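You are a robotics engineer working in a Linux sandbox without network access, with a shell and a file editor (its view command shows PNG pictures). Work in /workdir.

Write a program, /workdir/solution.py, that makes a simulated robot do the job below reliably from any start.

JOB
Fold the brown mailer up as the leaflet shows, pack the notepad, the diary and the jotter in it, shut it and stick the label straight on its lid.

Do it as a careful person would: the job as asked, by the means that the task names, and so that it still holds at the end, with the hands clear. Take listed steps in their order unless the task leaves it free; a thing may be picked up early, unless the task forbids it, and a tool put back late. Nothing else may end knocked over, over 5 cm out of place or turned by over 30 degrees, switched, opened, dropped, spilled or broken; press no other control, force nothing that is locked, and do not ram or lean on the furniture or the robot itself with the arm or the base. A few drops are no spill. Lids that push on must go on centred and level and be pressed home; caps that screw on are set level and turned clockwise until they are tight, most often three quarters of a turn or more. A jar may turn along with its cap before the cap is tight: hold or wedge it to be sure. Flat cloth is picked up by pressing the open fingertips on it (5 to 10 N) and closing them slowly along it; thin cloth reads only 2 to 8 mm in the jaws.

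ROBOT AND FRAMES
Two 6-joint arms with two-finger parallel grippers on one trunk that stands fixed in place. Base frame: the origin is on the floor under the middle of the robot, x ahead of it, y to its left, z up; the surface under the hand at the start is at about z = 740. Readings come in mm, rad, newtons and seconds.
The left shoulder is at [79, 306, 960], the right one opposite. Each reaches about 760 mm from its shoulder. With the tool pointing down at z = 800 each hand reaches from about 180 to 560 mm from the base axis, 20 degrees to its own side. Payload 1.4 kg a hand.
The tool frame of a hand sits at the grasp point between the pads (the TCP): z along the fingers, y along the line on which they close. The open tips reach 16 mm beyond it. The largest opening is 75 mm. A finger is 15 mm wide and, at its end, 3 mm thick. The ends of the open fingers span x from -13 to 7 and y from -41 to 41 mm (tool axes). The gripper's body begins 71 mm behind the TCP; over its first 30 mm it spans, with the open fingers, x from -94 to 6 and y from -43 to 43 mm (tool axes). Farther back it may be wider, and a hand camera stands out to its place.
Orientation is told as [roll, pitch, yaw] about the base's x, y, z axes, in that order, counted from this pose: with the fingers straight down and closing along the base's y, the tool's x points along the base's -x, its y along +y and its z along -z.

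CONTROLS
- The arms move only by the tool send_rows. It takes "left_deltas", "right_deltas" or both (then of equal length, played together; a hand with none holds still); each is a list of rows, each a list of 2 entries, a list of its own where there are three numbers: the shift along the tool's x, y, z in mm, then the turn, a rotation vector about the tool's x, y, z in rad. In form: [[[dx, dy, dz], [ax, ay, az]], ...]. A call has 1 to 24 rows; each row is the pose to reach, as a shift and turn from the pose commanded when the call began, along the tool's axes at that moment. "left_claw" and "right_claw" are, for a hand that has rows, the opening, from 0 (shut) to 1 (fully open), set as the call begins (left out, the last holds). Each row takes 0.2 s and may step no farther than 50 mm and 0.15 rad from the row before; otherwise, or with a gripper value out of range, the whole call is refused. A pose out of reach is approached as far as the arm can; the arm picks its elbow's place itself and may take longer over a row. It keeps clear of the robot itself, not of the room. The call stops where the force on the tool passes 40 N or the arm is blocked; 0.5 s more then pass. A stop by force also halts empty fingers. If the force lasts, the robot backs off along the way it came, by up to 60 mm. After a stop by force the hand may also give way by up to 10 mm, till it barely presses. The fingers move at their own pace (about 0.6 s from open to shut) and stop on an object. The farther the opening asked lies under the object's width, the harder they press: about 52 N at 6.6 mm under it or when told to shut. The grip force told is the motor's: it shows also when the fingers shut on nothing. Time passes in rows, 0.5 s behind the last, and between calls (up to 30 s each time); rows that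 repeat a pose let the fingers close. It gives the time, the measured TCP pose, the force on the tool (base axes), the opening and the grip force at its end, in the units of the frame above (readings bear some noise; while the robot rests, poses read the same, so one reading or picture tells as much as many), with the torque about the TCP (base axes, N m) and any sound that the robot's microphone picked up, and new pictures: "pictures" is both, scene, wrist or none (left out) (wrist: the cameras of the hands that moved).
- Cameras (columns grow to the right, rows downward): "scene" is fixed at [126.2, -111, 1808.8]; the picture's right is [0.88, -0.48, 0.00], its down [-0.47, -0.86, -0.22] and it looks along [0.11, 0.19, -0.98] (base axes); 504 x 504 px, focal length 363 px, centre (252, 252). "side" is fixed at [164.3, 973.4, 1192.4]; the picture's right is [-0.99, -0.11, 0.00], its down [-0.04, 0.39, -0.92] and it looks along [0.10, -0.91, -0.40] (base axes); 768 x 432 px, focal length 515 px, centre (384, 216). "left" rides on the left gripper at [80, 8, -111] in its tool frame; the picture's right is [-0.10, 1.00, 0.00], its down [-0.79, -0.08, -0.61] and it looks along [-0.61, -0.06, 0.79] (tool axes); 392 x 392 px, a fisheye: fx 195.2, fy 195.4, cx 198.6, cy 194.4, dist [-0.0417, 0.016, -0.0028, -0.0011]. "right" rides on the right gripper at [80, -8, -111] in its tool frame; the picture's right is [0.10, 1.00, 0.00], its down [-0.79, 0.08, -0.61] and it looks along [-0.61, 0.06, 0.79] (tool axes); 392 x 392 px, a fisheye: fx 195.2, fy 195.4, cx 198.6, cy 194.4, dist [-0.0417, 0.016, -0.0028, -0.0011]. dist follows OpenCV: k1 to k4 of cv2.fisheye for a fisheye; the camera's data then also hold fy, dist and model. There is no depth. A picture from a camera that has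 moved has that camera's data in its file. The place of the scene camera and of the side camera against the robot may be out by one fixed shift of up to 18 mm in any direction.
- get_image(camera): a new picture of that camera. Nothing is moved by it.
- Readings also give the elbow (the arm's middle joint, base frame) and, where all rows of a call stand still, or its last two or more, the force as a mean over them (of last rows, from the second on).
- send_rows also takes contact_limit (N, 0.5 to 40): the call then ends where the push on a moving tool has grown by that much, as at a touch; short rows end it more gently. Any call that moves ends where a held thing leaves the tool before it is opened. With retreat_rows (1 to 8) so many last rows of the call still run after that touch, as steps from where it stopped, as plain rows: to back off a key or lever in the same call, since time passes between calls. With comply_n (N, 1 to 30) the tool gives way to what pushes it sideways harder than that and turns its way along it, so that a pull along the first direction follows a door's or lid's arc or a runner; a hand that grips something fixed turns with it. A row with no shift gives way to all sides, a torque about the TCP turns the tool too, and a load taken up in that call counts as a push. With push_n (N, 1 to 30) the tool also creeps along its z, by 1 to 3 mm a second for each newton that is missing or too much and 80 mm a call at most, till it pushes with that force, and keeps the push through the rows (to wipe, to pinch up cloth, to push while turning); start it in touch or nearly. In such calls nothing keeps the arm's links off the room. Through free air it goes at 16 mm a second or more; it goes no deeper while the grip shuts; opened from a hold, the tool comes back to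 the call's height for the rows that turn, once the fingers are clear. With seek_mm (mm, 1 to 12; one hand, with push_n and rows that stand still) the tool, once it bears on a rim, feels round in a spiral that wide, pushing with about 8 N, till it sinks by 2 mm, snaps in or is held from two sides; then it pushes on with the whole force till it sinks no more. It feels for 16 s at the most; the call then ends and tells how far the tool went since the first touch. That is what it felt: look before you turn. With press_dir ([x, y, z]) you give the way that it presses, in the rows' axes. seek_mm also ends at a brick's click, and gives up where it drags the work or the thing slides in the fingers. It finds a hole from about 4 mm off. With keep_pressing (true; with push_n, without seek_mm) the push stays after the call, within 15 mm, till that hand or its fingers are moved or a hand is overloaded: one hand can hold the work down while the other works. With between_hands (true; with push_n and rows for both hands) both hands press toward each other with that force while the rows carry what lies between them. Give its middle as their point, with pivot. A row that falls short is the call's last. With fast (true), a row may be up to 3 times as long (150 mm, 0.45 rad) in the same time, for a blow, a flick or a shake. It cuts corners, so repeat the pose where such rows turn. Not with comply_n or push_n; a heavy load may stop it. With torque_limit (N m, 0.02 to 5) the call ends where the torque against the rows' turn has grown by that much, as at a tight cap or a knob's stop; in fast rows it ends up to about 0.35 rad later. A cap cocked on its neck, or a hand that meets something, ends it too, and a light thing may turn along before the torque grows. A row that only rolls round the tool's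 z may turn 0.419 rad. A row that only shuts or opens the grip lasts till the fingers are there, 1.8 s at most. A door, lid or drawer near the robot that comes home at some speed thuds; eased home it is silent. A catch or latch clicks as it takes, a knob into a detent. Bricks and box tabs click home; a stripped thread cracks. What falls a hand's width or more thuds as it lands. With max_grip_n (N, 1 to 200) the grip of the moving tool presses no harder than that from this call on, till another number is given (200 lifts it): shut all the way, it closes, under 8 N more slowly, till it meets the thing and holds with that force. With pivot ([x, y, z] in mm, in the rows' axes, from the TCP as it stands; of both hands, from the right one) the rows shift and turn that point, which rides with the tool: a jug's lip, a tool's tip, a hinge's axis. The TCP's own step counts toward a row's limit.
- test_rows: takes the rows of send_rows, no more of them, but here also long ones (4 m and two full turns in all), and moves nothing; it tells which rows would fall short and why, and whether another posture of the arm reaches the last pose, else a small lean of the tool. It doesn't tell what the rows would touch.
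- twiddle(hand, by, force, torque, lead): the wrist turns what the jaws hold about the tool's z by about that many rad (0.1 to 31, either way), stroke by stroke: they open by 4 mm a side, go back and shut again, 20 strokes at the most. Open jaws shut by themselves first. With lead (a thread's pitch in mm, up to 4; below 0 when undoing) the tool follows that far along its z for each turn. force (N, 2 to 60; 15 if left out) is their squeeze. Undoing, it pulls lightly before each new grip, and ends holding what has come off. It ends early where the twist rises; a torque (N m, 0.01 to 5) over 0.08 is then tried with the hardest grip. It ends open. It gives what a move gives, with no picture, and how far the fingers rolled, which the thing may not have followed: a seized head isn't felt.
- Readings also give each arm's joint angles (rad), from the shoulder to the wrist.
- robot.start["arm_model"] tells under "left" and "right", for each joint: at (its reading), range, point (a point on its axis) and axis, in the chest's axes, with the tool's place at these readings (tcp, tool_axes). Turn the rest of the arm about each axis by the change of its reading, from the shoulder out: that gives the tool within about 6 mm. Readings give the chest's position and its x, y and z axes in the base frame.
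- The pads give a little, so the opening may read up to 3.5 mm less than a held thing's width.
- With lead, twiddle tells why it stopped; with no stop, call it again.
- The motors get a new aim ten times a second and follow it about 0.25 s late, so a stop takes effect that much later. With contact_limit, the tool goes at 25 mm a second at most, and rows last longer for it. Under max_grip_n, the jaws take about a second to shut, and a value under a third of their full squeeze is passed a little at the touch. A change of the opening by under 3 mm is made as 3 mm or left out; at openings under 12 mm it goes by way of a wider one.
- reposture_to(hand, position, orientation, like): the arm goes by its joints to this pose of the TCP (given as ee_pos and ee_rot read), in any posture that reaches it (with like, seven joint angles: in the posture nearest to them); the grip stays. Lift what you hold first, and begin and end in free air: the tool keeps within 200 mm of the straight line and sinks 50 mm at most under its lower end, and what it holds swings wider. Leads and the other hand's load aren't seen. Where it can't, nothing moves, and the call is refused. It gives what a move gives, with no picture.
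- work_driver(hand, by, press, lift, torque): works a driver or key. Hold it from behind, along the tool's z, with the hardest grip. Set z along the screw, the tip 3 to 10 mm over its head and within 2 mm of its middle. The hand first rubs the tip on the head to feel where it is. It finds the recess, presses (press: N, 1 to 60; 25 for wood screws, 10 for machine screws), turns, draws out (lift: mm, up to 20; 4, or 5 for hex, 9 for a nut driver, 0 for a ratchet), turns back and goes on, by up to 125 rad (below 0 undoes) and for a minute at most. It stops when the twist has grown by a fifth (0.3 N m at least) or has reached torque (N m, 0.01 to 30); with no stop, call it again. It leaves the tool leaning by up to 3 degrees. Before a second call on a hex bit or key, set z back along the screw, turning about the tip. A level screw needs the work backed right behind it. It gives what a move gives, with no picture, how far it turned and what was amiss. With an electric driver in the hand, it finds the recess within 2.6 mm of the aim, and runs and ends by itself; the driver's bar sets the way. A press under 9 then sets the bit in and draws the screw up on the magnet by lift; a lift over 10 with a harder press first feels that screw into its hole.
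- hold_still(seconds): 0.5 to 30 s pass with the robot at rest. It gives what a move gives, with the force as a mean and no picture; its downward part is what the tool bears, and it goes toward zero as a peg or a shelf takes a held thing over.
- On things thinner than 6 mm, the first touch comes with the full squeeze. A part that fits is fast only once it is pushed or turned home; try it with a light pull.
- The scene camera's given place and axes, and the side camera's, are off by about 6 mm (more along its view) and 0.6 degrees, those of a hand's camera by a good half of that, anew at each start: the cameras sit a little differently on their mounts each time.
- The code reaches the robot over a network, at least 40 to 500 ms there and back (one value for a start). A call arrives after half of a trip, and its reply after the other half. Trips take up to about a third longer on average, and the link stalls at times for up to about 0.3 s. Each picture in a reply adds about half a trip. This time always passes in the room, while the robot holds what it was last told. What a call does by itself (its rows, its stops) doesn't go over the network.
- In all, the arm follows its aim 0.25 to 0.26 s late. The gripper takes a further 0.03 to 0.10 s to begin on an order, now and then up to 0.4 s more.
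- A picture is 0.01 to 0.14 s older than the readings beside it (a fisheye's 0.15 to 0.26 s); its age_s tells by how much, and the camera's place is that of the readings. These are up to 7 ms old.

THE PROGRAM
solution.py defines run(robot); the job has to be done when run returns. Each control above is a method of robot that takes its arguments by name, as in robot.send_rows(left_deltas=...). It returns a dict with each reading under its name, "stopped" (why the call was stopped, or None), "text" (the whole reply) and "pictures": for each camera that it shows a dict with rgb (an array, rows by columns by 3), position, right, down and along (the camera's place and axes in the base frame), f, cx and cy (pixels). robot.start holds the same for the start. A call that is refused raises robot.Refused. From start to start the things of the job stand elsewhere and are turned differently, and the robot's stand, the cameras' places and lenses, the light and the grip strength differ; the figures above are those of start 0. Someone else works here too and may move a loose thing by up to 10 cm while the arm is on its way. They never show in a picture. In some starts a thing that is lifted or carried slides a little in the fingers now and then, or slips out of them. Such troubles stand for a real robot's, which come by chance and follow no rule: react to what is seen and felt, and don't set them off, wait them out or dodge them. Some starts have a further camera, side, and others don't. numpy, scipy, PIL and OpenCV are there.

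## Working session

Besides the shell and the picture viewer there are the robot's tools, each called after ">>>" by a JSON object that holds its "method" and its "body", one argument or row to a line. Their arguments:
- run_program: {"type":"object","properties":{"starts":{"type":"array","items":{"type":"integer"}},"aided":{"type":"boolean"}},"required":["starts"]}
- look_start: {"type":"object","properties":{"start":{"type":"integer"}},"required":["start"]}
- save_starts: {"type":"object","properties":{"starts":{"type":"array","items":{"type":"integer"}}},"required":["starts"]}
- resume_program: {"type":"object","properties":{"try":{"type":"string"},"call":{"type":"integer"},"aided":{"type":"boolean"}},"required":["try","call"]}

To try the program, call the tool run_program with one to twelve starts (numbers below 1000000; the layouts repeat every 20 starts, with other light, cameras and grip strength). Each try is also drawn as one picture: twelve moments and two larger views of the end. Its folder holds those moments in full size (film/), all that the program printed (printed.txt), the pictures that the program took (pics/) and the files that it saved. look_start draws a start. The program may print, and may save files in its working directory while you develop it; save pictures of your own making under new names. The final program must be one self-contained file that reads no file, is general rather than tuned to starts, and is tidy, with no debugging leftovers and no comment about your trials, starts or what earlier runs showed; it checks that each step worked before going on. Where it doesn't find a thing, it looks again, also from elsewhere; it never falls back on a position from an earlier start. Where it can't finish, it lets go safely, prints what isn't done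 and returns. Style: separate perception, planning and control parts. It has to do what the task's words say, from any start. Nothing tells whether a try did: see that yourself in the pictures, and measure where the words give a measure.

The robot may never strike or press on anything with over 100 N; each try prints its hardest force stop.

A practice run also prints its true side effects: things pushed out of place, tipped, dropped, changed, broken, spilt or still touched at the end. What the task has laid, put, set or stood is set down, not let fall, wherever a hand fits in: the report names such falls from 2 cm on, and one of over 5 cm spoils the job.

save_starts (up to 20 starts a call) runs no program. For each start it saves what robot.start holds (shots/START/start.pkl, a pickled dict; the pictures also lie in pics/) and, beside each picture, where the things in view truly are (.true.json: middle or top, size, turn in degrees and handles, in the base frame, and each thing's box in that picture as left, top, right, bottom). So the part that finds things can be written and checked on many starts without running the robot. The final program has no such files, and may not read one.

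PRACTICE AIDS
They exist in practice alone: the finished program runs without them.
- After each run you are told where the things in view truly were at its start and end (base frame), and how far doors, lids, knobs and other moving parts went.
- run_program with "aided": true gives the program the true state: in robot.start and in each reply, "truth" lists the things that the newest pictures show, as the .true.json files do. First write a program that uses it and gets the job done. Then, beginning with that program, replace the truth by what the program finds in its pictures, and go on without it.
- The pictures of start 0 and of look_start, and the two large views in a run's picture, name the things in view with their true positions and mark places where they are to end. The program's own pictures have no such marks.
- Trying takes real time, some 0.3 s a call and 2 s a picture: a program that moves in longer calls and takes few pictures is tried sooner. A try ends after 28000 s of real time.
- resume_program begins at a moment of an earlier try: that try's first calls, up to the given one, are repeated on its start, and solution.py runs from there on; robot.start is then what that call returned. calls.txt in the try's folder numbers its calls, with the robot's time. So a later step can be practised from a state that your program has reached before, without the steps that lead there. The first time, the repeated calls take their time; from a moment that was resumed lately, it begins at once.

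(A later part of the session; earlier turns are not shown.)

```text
truly, parts that move: brown mailer left inner wall turns from 90 (shut) to 0 (open) degrees: 0 at the start, 0 to 111 on the way, 91.7 at the end; brown mailer left wall top turns from 90 (shut) to 0 (open) degrees: 0 at the start, 0 to 98.4 on the way, 87.6 at the end; brown mailer left outer wall turns from 90 (shut) to 0 (open) degrees: 0 at the start, 0 to 90.5 on the way, 89.5 at the end; brown mailer left front ear turns from 90 (shut) to 0 (open) degrees: -0 at the start, -78.8 to 172 on the way, 89.5 at the end; brown mailer right outer wall turns from 90 (shut) to 0 (open) degrees: 0 at the start, 0 to 90.5 on the way, 89.5 at the end; brown mailer right wall top turns from 90 (shut) to 0 (open) degrees: 0 at the start, 0 to 98.2 on the way, 90.3 at the end; brown mailer right back ear turns from 90 (shut) to 0 (open) degrees: 0 at the start, 0 to 171.9 on the way, 89.5 at the end; brown mailer left back ear turns from 90 (shut) to 0 (open) degrees: 0 at the start, 0 to 172 on the way, 89.5 at the end
The mailer is folded, packed, shut and labelled.

start 510: the program ran to its end; ended at 839 s after 514 calls; force stops 0; side effects: none; picture: runs/177_start510/film.png
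truly, at the start (base frame, mm): brown mailer middle [249.0, -35.0, 741.0], turned -81.0 degrees; notepad middle [499.0, 280.0, 748.0], turned -34.0 degrees; brown mailer inside top [253.0, -35.0, 743.0], turned -81.0 degrees; diary middle [220.0, 232.0, 748.0], turned 175.0 degrees; jotter middle [486.0, 165.0, 748.0], turned -14.0 degrees; label middle [357.0, -345.0, 815.0], turned -126.0 degrees; brown mailer right back ear middle [355.0, -151.0, 741.0], turned to 0.0 degrees (shut 90.0, open 0.0); brown mailer right outer wall middle [270.0, -171.0, 741.0], turned to 0.0 degrees (shut 90.0, open 0.0); brown mailer right wall top middle [275.0, -203.0, 741.0], turned to 0.0 degrees (shut 90.0, open 0.0); brown mailer back wall middle [336.0, -21.0, 741.0], turned to -0.0 degrees (shut 90.0, open 0.0); brown mailer right inner wall middle [281.0, -234.0, 741.0], turned to 0.0 degrees (shut 90.0, open 0.0); brown mailer left back ear middle [313.0, 108.0, 741.0], turned to 0.0 degrees (shut 90.0, open 0.0); brown mailer right lid wing middle [441.0, -124.0, 741.0], turned to 0.0 degrees (shut 90.0, open 0.0); brown mailer left wall top middle [222.0, 132.0, 741.0], turned to 0.0 degrees (shut 90.0, open 0.0); brown mailer left outer wall middle [227.0, 100.0, 741.0], turned to 0.0 degrees (shut 90.0, open 0.0); brown mailer left inner wall middle [217.0, 164.0, 741.0], turned to 0.0 degrees (shut 90.0, open 0.0)
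truly, at the end (base frame, mm): brown mailer middle [361.0, 9.0, 741.0], turned -93.0 degrees; notepad middle [361.0, 12.0, 751.0], turned -92.0 degrees; brown mailer inside top [365.0, 9.0, 743.0], turned -93.0 degrees; diary middle [358.0, 5.0, 767.0], turned 88.0 degrees; jotter middle [361.0, 9.0, 783.0], turned -94.0 degrees; label middle [357.0, -345.0, 815.0], turned -126.0 degrees; label feeder middle [388.0, -368.0, 777.0], turned -126.0 degrees; brown mailer left wall top middle [367.0, 114.0, 799.0], turned to 93.4 degrees (shut 90.0, open 0.0); brown mailer left front ear middle [334.0, 116.0, 770.0], turned to 89.5 degrees (shut 90.0, open 0.0); brown mailer left outer wall middle [367.0, 118.0, 771.0], turned to 89.5 degrees (shut 90.0, open 0.0); brown mailer left inner wall middle [367.0, 111.0, 771.0], turned to 85.9 degrees (shut 90.0, open 0.0); brown mailer right wall top middle [355.0, -96.0, 800.0], turned to 88.0 degrees (shut 90.0, open 0.0); brown mailer left lid wing middle [367.0, 102.0, 777.0], turned to 102.5 degrees (shut 90.0, open 0.0); brown mailer left back ear middle [399.0, 112.0, 769.0], turned to 89.5 degrees (shut 90.0, open 0.0); brown mailer right outer wall middle [355.0, -99.0, 771.0], turned to 89.5 degrees (shut 90.0, open 0.0); brown mailer right front ear middle [322.0, -94.0, 770.0], turned to 89.5 degrees (shut 90.0, open 0.0)
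truly, parts that move: brown mailer right back ear turns from 90 (shut) to 0 (open) degrees: 0 at the start, 0 to 172 on the way, 89.5 at the end; brown mailer right outer wall turns from 90 (shut) to 0 (open) degrees: 0 at the start, 0 to 90.5 on the way, 89.5 at the end; brown mailer right wall top turns from 90 (shut) to 0 (open) degrees: 0 at the start, 0 to 98.2 on the way, 88 at the end; brown mailer back wall turns from 90 (shut) to 0 (open) degrees: -0 at the start, -0 to 92.2 on the way, 90.6 at the end; brown mailer right inner wall turns from 90 (shut) to 0 (open) degrees: 0 at the start, 0 to 110.7 on the way, 91.3 at the end; brown mailer left back ear turns from 90 (shut) to 0 (open) degrees: 0 at the start, 0 to 172 on the way, 89.5 at the end; brown mailer right lid wing turns from 90 (shut) to 0 (open) degrees: 0 at the start, -2.9 to 172 on the way, 103.2 at the end; brown mailer left wall top turns from 90 (shut) to 0 (open) degrees: 0 at the start, 0 to 98.6 on the way, 93.4 at the end
Trying again: the label is not found.
Trying again: the label is not found.
Stopped: the label is not found.
Not done: stick the label on.

start 511: the program ran to its end; ended at 926 s after 548 calls; force stops 0; side effects: none; picture: runs/177_start511/film.png
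truly, at the start (base frame, mm): brown mailer middle [311.0, -78.0, 741.0], turned -88.0 degrees; notepad middle [530.0, 156.0, 748.0], turned -173.0 degrees; brown mailer inside top [315.0, -78.0, 743.0], turned -88.0 degrees; diary middle [258.0, 266.0, 748.0], turned 30.0 degrees; jotter middle [434.0, 324.0, 748.0], turned -120.0 degrees; label middle [398.0, -483.0, 815.0], turned -56.0 degrees; brown mailer right outer wall middle [316.0, -215.0, 741.0], turned to 0.0 degrees (shut 90.0, open 0.0); brown mailer front wall middle [223.0, -81.0, 741.0], turned to 0.0 degrees (shut 90.0, open 0.0); brown mailer back wall middle [399.0, -74.0, 741.0], turned to -0.0 degrees (shut 90.0, open 0.0); brown mailer left inner wall middle [303.0, 124.0, 741.0], turned to 0.0 degrees (shut 90.0, open 0.0); brown mailer right front ear middle [229.0, -212.0, 741.0], turned to -0.0 degrees (shut 90.0, open 0.0); brown mailer right wall top middle [318.0, -247.0, 741.0], turned to 0.0 degrees (shut 90.0, open 0.0); brown mailer right back ear middle [403.0, -205.0, 741.0], turned to 0.0 degrees (shut 90.0, open 0.0); brown mailer left wall top middle [304.0, 92.0, 741.0], turned to 0.0 degrees (shut 90.0, open 0.0); brown mailer left back ear middle [392.0, 57.0, 741.0], turned to 0.0 degrees (shut 90.0, open 0.0); brown mailer right inner wall middle [319.0, -279.0, 741.0], turned to 0.0 degrees (shut 90.0, open 0.0)
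truly, at the end (base frame, mm): brown mailer middle [363.0, -10.0, 741.0], turned -75.0 degrees; notepad middle [364.0, -13.0, 751.0], turned 105.0 degrees; brown mailer inside top [367.0, -9.0, 743.0], turned -75.0 degrees; diary middle [360.0, -12.0, 767.0], turned -75.0 degrees; jotter middle [358.0, -9.0, 783.0], turned 106.0 degrees; label middle [368.0, -30.0, 799.0], turned -74.0 degrees; brown mailer lid middle [364.0, -10.0, 797.0], turned to 91.1 degrees (shut 90.0, open 0.0); brown mailer back wall middle [420.0, 5.0, 771.0], turned to 91.2 degrees (shut 90.0, open 0.0); brown mailer right wall top middle [391.0, -112.0, 799.0], turned to 91.2 degrees (shut 90.0, open 0.0); brown mailer left wall top middle [336.0, 92.0, 800.0], turned to 90.4 degrees (shut 90.0, open 0.0); brown mailer right lid wing middle [387.0, -99.0, 776.0], turned to 103.2 degrees (shut 90.0, open 0.0); brown mailer tuck flap middle [309.0, -25.0, 769.0], turned to 88.4 degrees (shut 90.0, open 0.0); brown mailer left lid wing middle [339.0, 79.0, 776.0], turned to 102.6 degrees (shut 90.0, open 0.0); brown mailer front wall middle [306.0, -25.0, 770.0], turned to 89.2 degrees (shut 90.0, open 0.0); brown mailer right inner wall middle [390.0, -108.0, 771.0], turned to 88.1 degrees (shut 90.0, open 0.0); brown mailer right back ear middle [422.0, -103.0, 769.0], turned to 89.5 degrees (shut 90.0, open 0.0)
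truly, parts that move: brown mailer right outer wall turns from 90 (shut) to 0 (open) degrees: 0 at the start, 0 to 90.5 on the way, 89.5 at the end; brown mailer front wall turns from 90 (shut) to 0 (open) degrees: 0 at the start, 0 to 162 on the way, 89.2 at the end; brown mailer back wall turns from 90 (shut) to 0 (open) degrees: -0 at the start, -0 to 92.3 on the way, 91.2 at the end; brown mailer left inner wall turns from 90 (shut) to 0 (open) degrees: 0 at the start, 0 to 106 on the way, 88.8 at the end; brown mailer right front ear turns from 90 (shut) to 0 (open) degrees: -0 at the start, -78.8 to 171.8 on the way, 89.5 at the end; brown mailer right wall top turns from 90 (shut) to 0 (open) degrees: 0 at the start, 0 to 98.2 on the way, 91.2 at the end; brown mailer right back ear turns from 90 (shut) to 0 (open) degrees: 0 at the start, 0 to 172 on the way, 89.5 at the end; brown mailer left wall top turns from 90 (shut) to 0 (open) degrees: 0 at the start, 0 to 98 on the way, 90.4 at the end
The mailer is folded, packed, shut and labelled.

start 513: the program ran to its end; ended at 755 s after 515 calls; force stops 0; side effects: none; picture: runs/177_start513/film.png
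truly, at the start (base frame, mm): brown mailer middle [289.0, -46.0, 741.0], turned -97.0 degrees; notepad middle [358.0, 457.0, 748.0], turned 13.0 degrees; brown mailer inside top [293.0, -46.0, 743.0], turned -97.0 degrees; diary middle [345.0, 317.0, 748.0], turned 82.0 degrees; jotter middle [448.0, 310.0, 748.0], turned 53.0 degrees; label middle [386.0, -309.0, 815.0], turned -70.0 degrees; brown mailer front wall middle [202.0, -34.0, 741.0], turned to 0.0 degrees (shut 90.0, open 0.0); brown mailer back wall middle [377.0, -57.0, 741.0], turned to -0.0 degrees (shut 90.0, open 0.0); brown mailer left outer wall middle [307.0, 91.0, 741.0], turned to 0.0 degrees (shut 90.0, open 0.0); brown mailer right outer wall middle [272.0, -182.0, 741.0], turned to 0.0 degrees (shut 90.0, open 0.0); brown mailer left front ear middle [220.0, 95.0, 741.0], turned to -0.0 degrees (shut 90.0, open 0.0); brown mailer right front ear middle [186.0, -165.0, 741.0], turned to -0.0 degrees (shut 90.0, open 0.0); brown mailer left wall top middle [311.0, 123.0, 741.0], turned to 0.0 degrees (shut 90.0, open 0.0); brown mailer left back ear middle [392.0, 73.0, 741.0], turned to 0.0 degrees (shut 90.0, open 0.0); brown mailer right back ear middle [358.0, -187.0, 741.0], turned to 0.0 degrees (shut 90.0, open 0.0); brown mailer right wall top middle [268.0, -214.0, 741.0], turned to 0.0 degrees (shut 90.0, open 0.0)
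truly, at the end (base frame, mm): brown mailer middle [349.0, 0.0, 741.0], turned -91.0 degrees; notepad middle [348.0, -1.0, 751.0], turned -91.0 degrees; brown mailer inside top [353.0, 0.0, 743.0], turned -91.0 degrees; diary middle [346.0, -1.0, 767.0], turned 90.0 degrees; jotter middle [348.0, -2.0, 783.0], turned -91.0 degrees; label middle [350.0, -22.0, 799.0], turned -90.0 degrees; brown mailer lid middle [349.0, 0.0, 797.0], turned to 91.0 degrees (shut 90.0, open 0.0); brown mailer right wall top middle [348.0, -106.0, 800.0], turned to 87.6 degrees (shut 90.0, open 0.0); brown mailer back wall middle [407.0, -1.0, 771.0], turned to 91.3 degrees (shut 90.0, open 0.0); brown mailer left wall top middle [350.0, 105.0, 800.0], turned to 89.7 degrees (shut 90.0, open 0.0); brown mailer tuck flap middle [292.0, 0.0, 769.0], turned to 88.5 degrees (shut 90.0, open 0.0); brown mailer right inner wall middle [348.0, -102.0, 771.0], turned to 91.7 degrees (shut 90.0, open 0.0); brown mailer front wall middle [289.0, 0.0, 770.0], turned to 89.2 degrees (shut 90.0, open 0.0); brown mailer right back ear middle [380.0, -106.0, 769.0], turned to 89.5 degrees (shut 90.0, open 0.0); brown mailer left lid wing middle [349.0, 92.0, 776.0], turned to 101.9 degrees (shut 90.0, open 0.0); brown mailer right outer wall middle [348.0, -109.0, 771.0], turned to 89.5 degrees (shut 90.0, open 0.0)
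truly, parts that move: brown mailer front wall turns from 90 (shut) to 0 (open) degrees: 0 at the start, 0 to 162.1 on the way, 89.2 at the end; brown mailer back wall turns from 90 (shut) to 0 (open) degrees: -0 at the start, -0 to 92.3 on the way, 91.3 at the end; brown mailer left outer wall turns from 90 (shut) to 0 (open) degrees: 0 at the start, 0 to 90.5 on the way, 89.5 at the end; brown mailer right outer wall turns from 90 (shut) to 0 (open) degrees: 0 at the start, 0 to 90.5 on the way, 89.5 at the end; brown mailer left front ear turns from 90 (shut) to 0 (open) degrees: -0 at the start, -78.9 to 172 on the way, 89.5 at the end; brown mailer right front ear turns from 90 (shut) to 0 (open) degrees: -0 at the start, -78.9 to 172 on the way, 89.5 at the end; brown mailer left wall top turns from 90 (shut) to 0 (open) degrees: 0 at the start, 0 to 98.1 on the way, 89.7 at the end; brown mailer left back ear turns from 90 (shut) to 0 (open) degrees: 0 at the start, 0 to 166.8 on the way, 89.5 at the end
The mailer is folded, packed, shut and labelled.

start 514: the program ran to its end; ended at 1017 s after 559 calls; force stops 0; side effects: none; picture: runs/177_start514/film.png
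truly, at the start (base frame, mm): brown mailer middle [360.0, 73.0, 741.0], turned -90.0 degrees; notepad middle [290.0, 380.0, 748.0], turned -83.0 degrees; brown mailer inside top [364.0, 72.0, 743.0], turned -90.0 degrees; diary middle [402.0, 365.0, 748.0], turned 111.0 degrees; jotter middle [539.0, 346.0, 748.0], turned -61.0 degrees; label middle [404.0, -226.0, 815.0], turned -97.0 degrees; brown mailer right front ear middle [273.0, -58.0, 741.0], turned to -0.0 degrees (shut 90.0, open 0.0); brown mailer left inner wall middle [361.0, 274.0, 741.0], turned to 0.0 degrees (shut 90.0, open 0.0); brown mailer left wall top middle [361.0, 242.0, 741.0], turned to 0.0 degrees (shut 90.0, open 0.0); brown mailer front wall middle [272.0, 73.0, 741.0], turned to 0.0 degrees (shut 90.0, open 0.0); brown mailer right outer wall middle [360.0, -65.0, 741.0], turned to -0.0 degrees (shut 90.0, open 0.0); brown mailer left outer wall middle [361.0, 210.0, 741.0], turned to -0.0 degrees (shut 90.0, open 0.0); brown mailer right wall top middle [360.0, -97.0, 741.0], turned to 0.0 degrees (shut 90.0, open 0.0); brown mailer left back ear middle [447.0, 203.0, 741.0], turned to 0.0 degrees (shut 90.0, open 0.0); brown mailer right inner wall middle [359.0, -129.0, 741.0], turned to 0.0 degrees (shut 90.0, open 0.0); brown mailer left front ear middle [274.0, 204.0, 741.0], turned to -0.0 degrees (shut 90.0, open 0.0)
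truly, at the end (base frame, mm): brown mailer middle [347.0, 7.0, 741.0], turned -92.0 degrees; notepad middle [347.0, 8.0, 751.0], turned -92.0 degrees; brown mailer inside top [351.0, 6.0, 743.0], turned -92.0 degrees; diary middle [344.0, 8.0, 767.0], turned 89.0 degrees; jotter middle [342.0, 8.0, 783.0], turned -91.0 degrees; label middle [347.0, -15.0, 799.0], turned -92.0 degrees; brown mailer lid middle [347.0, 7.0, 797.0], turned to 91.0 degrees (shut 90.0, open 0.0); brown mailer right wall top middle [343.0, -99.0, 800.0], turned to 90.1 degrees (shut 90.0, open 0.0); brown mailer back wall middle [405.0, 5.0, 771.0], turned to 91.3 degrees (shut 90.0, open 0.0); brown mailer left wall top middle [350.0, 112.0, 799.0], turned to 92.9 degrees (shut 90.0, open 0.0); brown mailer right lid wing middle [343.0, -85.0, 776.0], turned to 103.2 degrees (shut 90.0, open 0.0); brown mailer tuck flap middle [290.0, 9.0, 769.0], turned to 88.5 degrees (shut 90.0, open 0.0); brown mailer front wall middle [287.0, 9.0, 770.0], turned to 89.1 degrees (shut 90.0, open 0.0); brown mailer right inner wall middle [343.0, -95.0, 771.0], turned to 89.2 degrees (shut 90.0, open 0.0); brown mailer right back ear middle [375.0, -100.0, 769.0], turned to 89.5 degrees (shut 90.0, open 0.0); brown mailer left lid wing middle [350.0, 99.0, 776.0], turned to 102.8 degrees (shut 90.0, open 0.0)
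truly, parts that move: brown mailer right front ear turns from 90 (shut) to 0 (open) degrees: -0 at the start, -78.8 to 168.6 on the way, 89.5 at the end; brown mailer left inner wall turns from 90 (shut) to 0 (open) degrees: 0 at the start, 0 to 107.3 on the way, 86.4 at the end; brown mailer left wall top turns from 90 (shut) to 0 (open) degrees: 0 at the start, 0 to 98 on the way, 92.9 at the end; brown mailer front wall turns from 90 (shut) to 0 (open) degrees: 0 at the start, 0 to 162.1 on the way, 89.1 at the end; brown mailer right outer wall turns from 90 (shut) to 0 (open) degrees: -0 at the start, -0 to 90.5 on the way, 89.5 at the end; brown mailer left outer wall turns from 90 (shut) to 0 (open) degrees: -0 at the start, -0 to 90.5 on the way, 89.5 at the end; brown mailer right wall top turns from 90 (shut) to 0 (open) degrees: 0 at the start, 0 to 93.9 on the way, 90.1 at the end; brown mailer left back ear turns from 90 (shut) to 0 (open) degrees: 0 at the start, 0 to 172 on the way, 89.5 at the end
The mailer is folded, packed, shut and labelled.

start 519: the program ran to its end; ended at 982 s after 535 calls; force stops 0; side effects: none; picture: runs/177_start519/film.png
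truly, at the start (base frame, mm): brown mailer middle [267.0, 75.0, 741.0], turned -116.0 degrees; notepad middle [458.0, 469.0, 748.0], turned 93.0 degrees; brown mailer inside top [270.0, 74.0, 743.0], turned -116.0 degrees; diary middle [322.0, 385.0, 748.0], turned -47.0 degrees; jotter middle [518.0, 335.0, 748.0], turned -90.0 degrees; label middle [333.0, -298.0, 815.0], turned -70.0 degrees; brown mailer back wall middle [346.0, 37.0, 741.0], turned to -0.0 degrees (shut 90.0, open 0.0); brown mailer right back ear middle [287.0, -80.0, 741.0], turned to 0.0 degrees (shut 90.0, open 0.0); brown mailer right outer wall middle [206.0, -48.0, 741.0], turned to 0.0 degrees (shut 90.0, open 0.0); brown mailer right wall top middle [192.0, -77.0, 741.0], turned to 0.0 degrees (shut 90.0, open 0.0); brown mailer right inner wall middle [178.0, -106.0, 741.0], turned to 0.0 degrees (shut 90.0, open 0.0); brown mailer front wall middle [188.0, 114.0, 741.0], turned to 0.0 degrees (shut 90.0, open 0.0); brown mailer right front ear middle [131.0, -4.0, 741.0], turned to -0.0 degrees (shut 90.0, open 0.0); brown mailer right lid wing middle [372.0, -108.0, 741.0], turned to 0.0 degrees (shut 90.0, open 0.0); brown mailer lid middle [423.0, -1.0, 741.0], turned to -0.0 degrees (shut 90.0, open 0.0); brown mailer left front ear middle [246.0, 231.0, 741.0], turned to -0.0 degrees (shut 90.0, open 0.0)
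truly, at the end (base frame, mm): brown mailer middle [391.0, 4.0, 741.0], turned -88.0 degrees; notepad middle [390.0, 1.0, 751.0], turned 92.0 degrees; brown mailer inside top [395.0, 5.0, 743.0], turned -88.0 degrees; diary middle [386.0, 3.0, 767.0], turned -88.0 degrees; jotter middle [386.0, 4.0, 783.0], turned 92.0 degrees; label middle [392.0, -16.0, 799.0], turned -89.0 degrees; brown mailer lid middle [391.0, 4.0, 797.0], turned to 91.2 degrees (shut 90.0, open 0.0); brown mailer right wall top middle [394.0, -101.0, 799.0], turned to 90.8 degrees (shut 90.0, open 0.0); brown mailer back wall middle [449.0, 6.0, 771.0], turned to 91.1 degrees (shut 90.0, open 0.0); brown mailer left wall top middle [387.0, 110.0, 799.0], turned to 91.4 degrees (shut 90.0, open 0.0); brown mailer right lid wing middle [394.0, -88.0, 776.0], turned to 103.2 degrees (shut 90.0, open 0.0); brown mailer tuck flap middle [335.0, 3.0, 769.0], turned to 88.4 degrees (shut 90.0, open 0.0); brown mailer front wall middle [332.0, 3.0, 770.0], turned to 89.3 degrees (shut 90.0, open 0.0); brown mailer right inner wall middle [394.0, -97.0, 771.0], turned to 88.5 degrees (shut 90.0, open 0.0); brown mailer right back ear middle [427.0, -100.0, 769.0], turned to 89.5 degrees (shut 90.0, open 0.0); brown mailer left lid wing middle [388.0, 97.0, 776.0], turned to 102.8 degrees (shut 90.0, open 0.0)
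truly, parts that move: brown mailer back wall turns from 90 (shut) to 0 (open) degrees: -0 at the start, -0 to 92.3 on the way, 91.1 at the end; brown mailer right back ear turns from 90 (shut) to 0 (open) degrees: 0 at the start, 0 to 171.7 on the way, 89.5 at the end; brown mailer right outer wall turns from 90 (shut) to 0 (open) degrees: 0 at the start, 0 to 90.5 on the way, 89.5 at the end; brown mailer right wall top turns from 90 (shut) to 0 (open) degrees: 0 at the start, 0 to 98.2 on the way, 90.8 at the end; brown mailer right inner wall turns from 90 (shut) to 0 (open) degrees: 0 at the start, 0 to 108.3 on the way, 88.5 at the end; brown mailer front wall turns from 90 (shut) to 0 (open) degrees: 0 at the start, 0 to 162.1 on the way, 89.3 at the end; brown mailer right front ear turns from 90 (shut) to 0 (open) degrees: -0 at the start, -78.8 to 172 on the way, 89.5 at the end; brown mailer right lid wing turns from 90 (shut) to 0 (open) degrees: 0 at the start, 0 to 172 on the way, 103.2 at the end
The mailer is folded, packed, shut and labelled.

start 524: the program ran to its end; ended at 1072 s after 623 calls; force stops 0; side effects: none; picture: runs/177_start524/film.png
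truly, at the start (base frame, mm): brown mailer middle [401.0, 107.0, 741.0], turned -95.0 degrees; notepad middle [380.0, 444.0, 748.0], turned 79.0 degrees; brown mailer inside top [405.0, 107.0, 743.0], turned -95.0 degrees; diary middle [557.0, 352.0, 748.0], turned 38.0 degrees; jotter middle [635.0, 451.0, 748.0], turned 5.0 degrees; label middle [559.0, -234.0, 815.0], turned -109.0 degrees; brown mailer right front ear middle [304.0, -16.0, 741.0], turned to -0.0 degrees (shut 90.0, open 0.0); brown mailer right outer wall middle [390.0, -30.0, 741.0], turned to 0.0 degrees (shut 90.0, open 0.0); brown mailer right wall top middle [387.0, -62.0, 741.0], turned to 0.0 degrees (shut 90.0, open 0.0); brown mailer front wall middle [314.0, 115.0, 741.0], turned to 0.0 degrees (shut 90.0, open 0.0); brown mailer right inner wall middle [384.0, -94.0, 741.0], turned to 0.0 degrees (shut 90.0, open 0.0); brown mailer right back ear middle [477.0, -31.0, 741.0], turned to 0.0 degrees (shut 90.0, open 0.0); brown mailer back wall middle [489.0, 100.0, 741.0], turned to -0.0 degrees (shut 90.0, open 0.0); brown mailer left front ear middle [326.0, 245.0, 741.0], turned to -0.0 degrees (shut 90.0, open 0.0); brown mailer left outer wall middle [413.0, 244.0, 741.0], turned to 0.0 degrees (shut 90.0, open 0.0); brown mailer right lid wing middle [566.0, -26.0, 741.0], turned to 0.0 degrees (shut 90.0, open 0.0)
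truly, at the end (base frame, mm): brown mailer middle [337.0, -2.0, 741.0], turned -99.0 degrees; notepad middle [334.0, 2.0, 751.0], turned -101.0 degrees; brown mailer inside top [341.0, -2.0, 743.0], turned -99.0 degrees; diary middle [329.0, 0.0, 767.0], turned -100.0 degrees; jotter middle [327.0, -1.0, 783.0], turned -101.0 degrees; label middle [337.0, -23.0, 799.0], turned -100.0 degrees; brown mailer lid middle [337.0, -2.0, 797.0], turned to 91.0 degrees (shut 90.0, open 0.0); brown mailer right wall top middle [320.0, -105.0, 800.0], turned to 89.8 degrees (shut 90.0, open 0.0); brown mailer back wall middle [395.0, -11.0, 771.0], turned to 91.3 degrees (shut 90.0, open 0.0); brown mailer left wall top middle [354.0, 102.0, 799.0], turned to 91.0 degrees (shut 90.0, open 0.0); brown mailer right lid wing middle [322.0, -92.0, 776.0], turned to 103.0 degrees (shut 90.0, open 0.0); brown mailer tuck flap middle [281.0, 8.0, 769.0], turned to 88.5 degrees (shut 90.0, open 0.0); brown mailer front wall middle [278.0, 8.0, 770.0], turned to 89.2 degrees (shut 90.0, open 0.0); brown mailer right inner wall middle [320.0, -102.0, 771.0], turned to 89.5 degrees (shut 90.0, open 0.0); brown mailer right back ear middle [352.0, -110.0, 769.0], turned to 89.5 degrees (shut 90.0, open 0.0); brown mailer left lid wing middle [352.0, 90.0, 776.0], turned to 102.5 degrees (shut 90.0, open 0.0)
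truly, parts that move: brown mailer right front ear turns from 90 (shut) to 0 (open) degrees: -0 at the start, -78.8 to 172 on the way, 89.5 at the end; brown mailer right outer wall turns from 90 (shut) to 0 (open) degrees: 0 at the start, 0 to 90.5 on the way, 89.5 at the end; brown mailer right wall top turns from 90 (shut) to 0 (open) degrees: 0 at the start, 0 to 94.9 on the way, 89.8 at the end; brown mailer front wall turns from 90 (shut) to 0 (open) degrees: 0 at the start, 0 to 162 on the way, 89.2 at the end; brown mailer right inner wall turns from 90 (shut) to 0 (open) degrees: 0 at the start, 0 to 111.5 on the way, 89.5 at the end; brown mailer right back ear turns from 90 (shut) to 0 (open) degrees: 0 at the start, 0 to 172 on the way, 89.5 at the end; brown mailer back wall turns from 90 (shut) to 0 (open) degrees: -0 at the start, -0 to 92.3 on the way, 91.3 at the end; brown mailer left front ear turns from 90 (shut) to 0 (open) degrees: -0 at the start, -78.8 to 172 on the way, 89.5 at the end
Trying again: the tuck crease does not stay folded.
The mailer is folded, packed, shut and labelled.

start 535: the program ran to its end; ended at 940 s after 540 calls; force stops 0; side effects: none; picture: runs/177_start535/film.png
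truly, at the start (base frame, mm): brown mailer middle [322.0, -11.0, 741.0], turned -82.0 degrees; notepad middle [342.0, 322.0, 748.0], turned -13.0 degrees; brown mailer inside top [326.0, -10.0, 743.0], turned -82.0 degrees; diary middle [472.0, 390.0, 748.0], turned 6.0 degrees; jotter middle [472.0, 270.0, 748.0], turned -127.0 degrees; label middle [506.0, -268.0, 815.0], turned -88.0 degrees; brown mailer right outer wall middle [341.0, -147.0, 741.0], turned to 0.0 degrees (shut 90.0, open 0.0); brown mailer front wall middle [235.0, -23.0, 741.0], turned to 0.0 degrees (shut 90.0, open 0.0); brown mailer right front ear middle [254.0, -153.0, 741.0], turned to -0.0 degrees (shut 90.0, open 0.0); brown mailer right wall top middle [345.0, -179.0, 741.0], turned to 0.0 degrees (shut 90.0, open 0.0); brown mailer back wall middle [410.0, 1.0, 741.0], turned to -0.0 degrees (shut 90.0, open 0.0); brown mailer right back ear middle [426.0, -129.0, 741.0], turned to 0.0 degrees (shut 90.0, open 0.0); brown mailer right inner wall middle [350.0, -211.0, 741.0], turned to 0.0 degrees (shut 90.0, open 0.0); brown mailer left inner wall middle [295.0, 189.0, 741.0], turned to 0.0 degrees (shut 90.0, open 0.0); brown mailer left wall top middle [299.0, 157.0, 741.0], turned to 0.0 degrees (shut 90.0, open 0.0); brown mailer right lid wing middle [512.0, -104.0, 741.0], turned to 0.0 degrees (shut 90.0, open 0.0)
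truly, at the end (base frame, mm): brown mailer middle [351.0, -10.0, 741.0], turned -92.0 degrees; notepad middle [350.0, -8.0, 751.0], turned -91.0 degrees; brown mailer inside top [355.0, -10.0, 743.0], turned -92.0 degrees; diary middle [347.0, -13.0, 767.0], turned -91.0 degrees; jotter middle [347.0, -9.0, 783.0], turned 88.0 degrees; label middle [351.0, -31.0, 799.0], turned -92.0 degrees; brown mailer lid middle [351.0, -10.0, 797.0], turned to 91.0 degrees (shut 90.0, open 0.0); brown mailer right wall top middle [347.0, -115.0, 799.0], turned to 91.2 degrees (shut 90.0, open 0.0); brown mailer back wall middle [409.0, -12.0, 771.0], turned to 91.3 degrees (shut 90.0, open 0.0); brown mailer right lid wing middle [347.0, -102.0, 776.0], turned to 103.2 degrees (shut 90.0, open 0.0); brown mailer left wall top middle [355.0, 95.0, 799.0], turned to 92.4 degrees (shut 90.0, open 0.0); brown mailer right inner wall middle [347.0, -111.0, 771.0], turned to 88.1 degrees (shut 90.0, open 0.0); brown mailer tuck flap middle [294.0, -8.0, 769.0], turned to 88.5 degrees (shut 90.0, open 0.0); brown mailer front wall middle [291.0, -8.0, 770.0], turned to 89.2 degrees (shut 90.0, open 0.0); brown mailer right back ear middle [379.0, -116.0, 769.0], turned to 89.5 degrees (shut 90.0, open 0.0); brown mailer right outer wall middle [346.0, -119.0, 771.0], turned to 89.5 degrees (shut 90.0, open 0.0)
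truly, parts that move: brown mailer right outer wall turns from 90 (shut) to 0 (open) degrees: 0 at the start, 0 to 90.5 on the way, 89.5 at the end; brown mailer front wall turns from 90 (shut) to 0 (open) degrees: 0 at the start, 0 to 161.7 on the way, 89.2 at the end; brown mailer right front ear turns from 90 (shut) to 0 (open) degrees: -0 at the start, -78.9 to 171.6 on the way, 89.5 at the end; brown mailer right wall top turns from 90 (shut) to 0 (open) degrees: 0 at the start, 0 to 98.2 on the way, 91.2 at the end; brown mailer back wall turns from 90 (shut) to 0 (open) degrees: -0 at the start, -0 to 92.3 on the way, 91.3 at the end; brown mailer right back ear turns from 90 (shut) to 0 (open) degrees: 0 at the start, 0 to 172 on the way, 89.5 at the end; brown mailer right inner wall turns from 90 (shut) to 0 (open) degrees: 0 at the start, 0 to 108.9 on the way, 88.1 at the end; brown mailer left inner wall turns from 90 (shut) to 0 (open) degrees: 0 at the start, 0 to 108.8 on the way, 86.9 at the end
The mailer is folded, packed, shut and labelled.

start 526: the program ran to its end; ended at 850 s after 540 calls; force stops 1, the hardest at 40 N; side effects: none; picture: runs/177_start526/film.png
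truly, at the start (base frame, mm): brown mailer middle [308.0, 43.0, 741.0], turned -94.0 degrees; notepad middle [228.0, 411.0, 748.0], turned -172.0 degrees; brown mailer inside top [312.0, 43.0, 743.0], turned -94.0 degrees; diary middle [419.0, 458.0, 748.0], turned -47.0 degrees; jotter middle [546.0, 340.0, 748.0], turned 119.0 degrees; label middle [406.0, -203.0, 815.0], turned -95.0 degrees; brown mailer front wall middle [221.0, 48.0, 741.0], turned to 0.0 degrees (shut 90.0, open 0.0); brown mailer right front ear middle [213.0, -82.0, 741.0], turned to -0.0 degrees (shut 90.0, open 0.0); brown mailer right outer wall middle [299.0, -94.0, 741.0], turned to 0.0 degrees (shut 90.0, open 0.0); brown mailer left inner wall middle [321.0, 244.0, 741.0], turned to 0.0 degrees (shut 90.0, open 0.0); brown mailer right wall top middle [297.0, -127.0, 741.0], turned to 0.0 degrees (shut 90.0, open 0.0); brown mailer left wall top middle [319.0, 212.0, 741.0], turned to 0.0 degrees (shut 90.0, open 0.0); brown mailer back wall middle [396.0, 37.0, 741.0], turned to -0.0 degrees (shut 90.0, open 0.0); brown mailer right back ear middle [386.0, -93.0, 741.0], turned to 0.0 degrees (shut 90.0, open 0.0); brown mailer right inner wall middle [295.0, -158.0, 741.0], turned to 0.0 degrees (shut 90.0, open 0.0); brown mailer left front ear middle [230.0, 179.0, 741.0], turned to -0.0 degrees (shut 90.0, open 0.0)
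truly, at the end (base frame, mm): brown mailer middle [345.0, 21.0, 741.0], turned -93.0 degrees; notepad middle [342.0, 17.0, 751.0], turned 87.0 degrees; brown mailer inside top [349.0, 21.0, 743.0], turned -93.0 degrees; diary middle [340.0, 19.0, 767.0], turned -94.0 degrees; jotter middle [341.0, 22.0, 783.0], turned 87.0 degrees; label middle [345.0, -1.0, 799.0], turned -93.0 degrees; brown mailer lid middle [345.0, 21.0, 797.0], turned to 91.0 degrees (shut 90.0, open 0.0); brown mailer right wall top middle [339.0, -84.0, 800.0], turned to 87.1 degrees (shut 90.0, open 0.0); brown mailer back wall middle [403.0, 18.0, 771.0], turned to 91.3 degrees (shut 90.0, open 0.0); brown mailer right lid wing middle [340.0, -71.0, 776.0], turned to 103.2 degrees (shut 90.0, open 0.0); brown mailer left wall top middle [350.0, 126.0, 799.0], turned to 93.7 degrees (shut 90.0, open 0.0); brown mailer right inner wall middle [339.0, -80.0, 771.0], turned to 92.2 degrees (shut 90.0, open 0.0); brown mailer tuck flap middle [288.0, 24.0, 769.0], turned to 88.5 degrees (shut 90.0, open 0.0); brown mailer front wall middle [285.0, 25.0, 770.0], turned to 89.2 degrees (shut 90.0, open 0.0); brown mailer right back ear middle [371.0, -85.0, 769.0], turned to 89.5 degrees (shut 90.0, open 0.0); brown mailer right outer wall middle [339.0, -87.0, 771.0], turned to 89.5 degrees (shut 90.0, open 0.0)
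truly, parts that move: brown mailer front wall turns from 90 (shut) to 0 (open) degrees: 0 at the start, 0 to 162.1 on the way, 89.2 at the end; brown mailer right front ear turns from 90 (shut) to 0 (open) degrees: -0 at the start, -78.8 to 166.7 on the way, 89.5 at the end; brown mailer right outer wall turns from 90 (shut) to 0 (open) degrees: 0 at the start, 0 to 90.5 on the way, 89.5 at the end; brown mailer left inner wall turns from 90 (shut) to 0 (open) degrees: 0 at the start, 0 to 111.5 on the way, 85.6 at the end; brown mailer right wall top turns from 90 (shut) to 0 (open) degrees: 0 at the start, 0 to 98.1 on the way, 87.1 at the end; brown mailer left wall top turns from 90 (shut) to 0 (open) degrees: 0 at the start, 0 to 98.3 on the way, 93.7 at the end; brown mailer back wall turns from 90 (shut) to 0 (open) degrees: -0 at the start, -0 to 92.3 on the way, 91.3 at the end; brown mailer right back ear turns from 90 (shut) to 0 (open) degrees: 0 at the start, 0 to 172 on the way, 89.5 at the end
The mailer is folded, packed, shut and labelled.

start 538: the program ran to its end; ended at 817 s after 515 calls; force stops 0; side effects: none; picture: runs/177_start538/film.png
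truly, at the start (base frame, mm): brown mailer middle [407.0, -66.0, 741.0], turned -60.0 degrees; notepad middle [336.0, 329.0, 748.0], turned -76.0 degrees; brown mailer inside top [410.0, -64.0, 743.0], turned -60.0 degrees; diary middle [506.0, 238.0, 748.0], turned -119.0 degrees; jotter middle [491.0, 373.0, 748.0], turned 60.0 degrees; label middle [604.0, -322.0, 815.0], turned -59.0 degrees; brown mailer right front ear middle [397.0, -223.0, 741.0], turned to -0.0 degrees (shut 90.0, open 0.0); brown mailer right inner wall middle [507.0, -241.0, 741.0], turned to 0.0 degrees (shut 90.0, open 0.0); brown mailer right wall top middle [491.0, -213.0, 741.0], turned to 0.0 degrees (shut 90.0, open 0.0); brown mailer right outer wall middle [475.0, -185.0, 741.0], turned to 0.0 degrees (shut 90.0, open 0.0); brown mailer front wall middle [331.0, -109.0, 741.0], turned to 0.0 degrees (shut 90.0, open 0.0)
truly, at the end (base frame, mm): brown mailer middle [346.0, -3.0, 741.0], turned -94.0 degrees; notepad middle [348.0, -5.0, 751.0], turned -93.0 degrees; brown mailer inside top [350.0, -4.0, 743.0], turned -94.0 degrees; diary middle [344.0, -5.0, 767.0], turned 89.0 degrees; jotter middle [345.0, -5.0, 783.0], turned -93.0 degrees; label middle [348.0, -25.0, 799.0], turned -94.0 degrees; brown mailer lid middle [347.0, -4.0, 797.0], turned to 91.2 degrees (shut 90.0, open 0.0); brown mailer right wall top middle [340.0, -108.0, 799.0], turned to 92.1 degrees (shut 90.0, open 0.0); brown mailer back wall middle [405.0, -7.0, 771.0], turned to 91.1 degrees (shut 90.0, open 0.0); brown mailer left wall top middle [353.0, 102.0, 799.0], turned to 90.9 degrees (shut 90.0, open 0.0); brown mailer right lid wing middle [341.0, -95.0, 776.0], turned to 103.2 degrees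 (shut 90.0, open 0.0); brown mailer tuck flap middle [290.0, 0.0, 769.0], turned to 88.4 degrees (shut 90.0, open 0.0); brown mailer front wall middle [287.0, 0.0, 770.0], turned to 89.3 degrees (shut 90.0, open 0.0); brown mailer right inner wall middle [340.0, -105.0, 771.0], turned to 87.2 degrees (shut 90.0, open 0.0); brown mailer right back ear middle [372.0, -110.0, 769.0], turned to 89.5 degrees (shut 90.0, open 0.0); brown mailer left lid wing middle [352.0, 89.0, 776.0], turned to 102.4 degrees (shut 90.0, open 0.0)
truly, parts that move: brown mailer right front ear turns from 90 (shut) to 0 (open) degrees: -0 at the start, -78.9 to 172 on the way, 89.5 at the end; brown mailer right inner wall turns from 90 (shut) to 0 (open) degrees: 0 at the start, 0 to 107.3 on the way, 87.2 at the end; brown mailer right wall top turns from 90 (shut) to 0 (open) degrees: 0 at the start, 0 to 98.2 on the way, 92.1 at the end; brown mailer right outer wall turns from 90 (shut) to 0 (open) degrees: 0 at the start, 0 to 90.5 on the way, 89.5 at the end; brown mailer front wall turns from 90 (shut) to 0 (open) degrees: 0 at the start, 0 to 161.7 on the way, 89.3 at the end; brown mailer left inner wall turns from 90 (shut) to 0 (open) degrees: 0 at the start, 0 to 111.5 on the way, 88.4 at the end; brown mailer left wall top turns from 90 (shut) to 0 (open) degrees: 0 at the start, 0 to 98.3 on the way, 90.9 at the end; brown mailer left back ear turns from 90 (shut) to 0 (open) degrees: 0 at the start, 0 to 172 on the way, 89.5 at the end
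The mailer is folded, packed, shut and labelled.
```

```bash
cd /workdir && ls runs/177_start510/pics | tail -60 | grep png | tr '\n' ' '; tail -45 runs/177_start510/calls.txt | tr '\n' ';'; ls runs/177_start510/pics | wc -l; cat runs/177_start510/pics/$(ls runs/177_start510/pics | grep right.json | tail -1); sed -n 1,80p harness.py
```

```text
488_right.png 489_scene.png 491_right.png 492_scene.png 494_right.png 495_scene.png 497_right.png 498_scene.png 503_scene.png 504_left.png 505_right.png 508_right.png 509_scene.png 511_right.png 512_scene.png 514_right.png 515_scene.png 517_right.png 518_scene.png 523_scene.png 524_left.png 525_right.png 528_right.png 529_scene.png 531_right.png 532_scene.png 534_right.png 535_scene.png 537_right.png 538_scene.png 470 791.5 s get_image;471 793.0 s send_rows;472 793.9 s send_rows;473 794.8 s send_rows;474 795.8 s send_rows;475 796.0 s get_image;476 796.3 s get_image;477 796.6 s get_image;478 799.0 s send_rows;479 800.8 s send_rows;480 801.0 s get_image;481 801.3 s get_image;482 804.4 s send_rows;483 804.6 s get_image;484 804.9 s get_image;485 807.2 s send_rows;486 807.5 s get_image;487 807.8 s get_image;488 812.9 s send_rows;489 813.1 s get_image;490 813.5 s get_image;491 814.9 s send_rows;492 815.9 s send_rows;493 816.8 s send_rows;494 817.7 s send_rows;495 817.9 s get_image;496 818.2 s get_image;497 818.6 s get_image;498 820.7 s send_rows;499 822.4 s send_rows;500 822.7 s get_image;501 823.0 s get_image;502 826.0 s send_rows;503 826.2 s get_image;504 826.5 s get_image;505 828.8 s send_rows;506 829.0 s get_image;507 829.4 s get_image;508 834.5 s send_rows;509 834.7 s get_image;510 835.0 s get_image;511 836.4 s send_rows;512 837.3 s send_rows;513 838.2 s send_rows;514 839.1 s send_rows;394
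{"position": [249.0, -344.4, 1066.1], "right": [0.0695, 0.9966, -0.045], "down": [0.7462, -0.0219, 0.6654], "along": [0.6622, -0.0799, -0.745], "f": 195.2, "cx": 198.6, "cy": 194.4, "fy": 195.4, "dist": [-0.0417, 0.016, -0.0028, -0.0011], "model": "fisheye", "age_s": 0.18}import sys,pickle,glob,cv2,os,time,inspect,traceback,numpy as np
import lib
from lib import *
L,R=HANDS
class Job:
    def __init__(s,robot): s.rig=Rig(robot); s.scene=Scene(s.rig); s.offset=Pose(); s.tf={}; s.tb=None
    def __call__(s,W): return W(s.rig,s.scene)
class Rec:
    """dev wrapper: counts calls, logs, keeps pictures with truth"""
    def __init__(s,robot,n=0):
        s.rb=robot; s.start=robot.start; s.Refused=robot.Refused; s.n=n; s.T=[]; s.job=None; s.tag=''
    def _do(s,name,kw):
        if s.job is not None and name not in('get_image','test_rows'): dump(s.job,f'ck/{s.n}.pkl')
        r=getattr(s.rb,name)(**kw); s.n+=1; s.last=r
        for c,p in (r.get('pictures') or {}).items():
            cv2.imwrite(f'pics/p{s.n:03d}{s.tag}_{c}.png',p['rgb'][...,::-1])
            pickle.dump(dict(pic=p,truth=r.get('truth'),box=s.job.scene.box,folds=dict(s.job.scene.folds),where=stack()),open(f'pics/p{s.n:03d}_{c}.pkl','wb'))
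        if r.get('pictures'): s.T+=r.get('truth') or []
        if name=='send_rows':
            ex=[l for l in r['text'].split('\n') if l and not l.startswith(('time_s','left_','right_','chest','stops so far')) and 'allow a turn' not in l]
            if ex: print(f'   [{s.n}] {"/".join(stack()[:2])}:',' | '.join(ex)[:170])
        return r
    def __getattr__(s,name): return lambda **kw:s._do(name,kw)
SKIP={'persist','move','grip','<lambda>','repeat','fold','attempt','_send','_do','picture','look','<listcomp>','send','stack','run','go','locate','_locate','flow','<genexpr>','<module>','w','snap','see'}
def stack(): return [f.function for f in inspect.stack(0) if f.function not in SKIP and f.filename.endswith(('lib.py','solution.py'))]
def dump(job,f):
    os.makedirs('ck',exist_ok=True); rec=job.rig.robot; job.rig.robot=None; pickle.dump((rec.n,job),open(f,'wb')); job.rig.robot=rec
J=[]
def setup(robot,resume=None):
    sys.stdout=open('log.txt','w',buffering=1); np.set_printoptions(precision=0,suppress=True,linewidth=200); os.makedirs('pics',exist_ok=True)
    if resume:
        f=f'ck/{resume[1]}' if isinstance(resume[1],int) else f'ck_{resume[1]}'
        n,job=pickle.load(open(glob.glob(f'/workdir/runs/{resume[0]}*/{f}.pkl')[0],'rb')); rec=Rec(robot,n); job.rig.robot=rec
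        for a in job.rig.arms.values(): a.__dict__.setdefault('adrift',False)
        [job.scene.__dict__.setdefault(*x) for x in (('packed',0),('labelled',False))]
        print('resumed at',n,'off',round(np.linalg.norm(np.array(robot.start['left_ee_pos'])-job.rig['left'].reading.p),1))
    else:
        rec=Rec(robot); job=Job(rec)
    rec.job=job; J[:]=[job]
    return job
def guard(f):
    def run(robot):
        try: f(robot)
        except Exception as e:
            tb=traceback.extract_tb(e.__traceback__); print('EXC',type(e).__name__,str(e)[:160],[(t.name,t.lineno) for t in tb if t.name not in SKIP][-4:])
            if J:
                try: show(J[0],'at exc'); see(J[0],'exc',('side','scene','left','right'))
                except Exception as e2: print(e2)
        print('END')
    return run
def flow(job,first=0,last=99):
    for i,(name,W,step,creases) in enumerate(STEPS):
        if first<=i<=last:
            print(f'== {i} {step.__name__} @{job.rig.robot.n}'); dump(job,f'ck_{i}.pkl'); persist(job(W),step,creases)
            if i==0: align(job); S=Stations(job.scene); print('  stations',S.raising.p[:2],S.folding.p[:2],S.rolling.p[:2],S.packing.p[:2])
    dump(job,f'ck_{min(last+1,len(STEPS))}.pkl'); print(f'== done @{job.rig.robot.n} cpu {time.process_time():.0f}')
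def show(job,tag='',hands=HANDS):
    o=[]; box=job.scene.box or Pose()
    for h in hands:
        a=job.rig[h]; B=box.inv(); t=B(a.tip(a.aim.point))
        o.append(f"{h[0]} {t} e{t-B(a.aim.place)} F{box.R.T@a.force} w{a.width:.0f}")
    print(f' [{job.rig.robot.n}] {tag}',' | '.join(o).replace('.','').replace('  ',' ').replace('[ ','['))
SH={'front wall':'front','back wall':'back','lid':'lid'}
for h in HANDS:
    for a,b in (('front ear','front ear'),('back ear','back ear'),('outer wall','outer'),('wall top','top'),('inner wall','inner'),('lid wing','wing')): SH[f'{h} {a}']=f'{h} {b}'
def tfolds(truth): return {SH.get(t['name'][13:],'tuck' if 'now' in t else None):t['now'] for t in truth or [] if 'now' in t}
def ab(n): return n if ' ' not in n else n[0].upper()+''.join(w[0] for w in n.split()[1:])
def brief(f): return ' '.join(f"{ab(n)}={a:.0f}" for n,a in sorted(f.items()))
CEN={'back':(88,0),'front':(-87.7,0),'lid':(174.2,0),'tuck':(257,0),'floor':(0,0)}
for h,s in SIDE.items():
    for n,c in (('back ear',(86.7,131)),('front ear',(-86.7,131)),('inner',(0,201.5)),('wing',(175.6,118.5)),('outer',(0,137.4)),('top',(0,169.8))): CEN[f'{h} {n}']=(c[0],s*c[1])
def tstate(T,box,folds):
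    seen=tfolds(T); miss=[n for n in CREASES if n not in seen]; obs={}
    for t in T:
        if 'now' in t: obs[SH.get(t['name'][13:],'tuck')]=t
        if t['name']=='brown mailer': obs['floor']=t
    def st(x): return Pose(box.p+x[:3],rot(x[3:6]*.01)@box.R),dict(seen,**{n:folds.get(n,0)+a for n,a in zip(miss,x[6:])})
    def res(x):
        B,f=st(x); P=panel_poses(f); r=[x[6:]*.01,x[:6]*1e-4]
        for n,t in obs.items():
```

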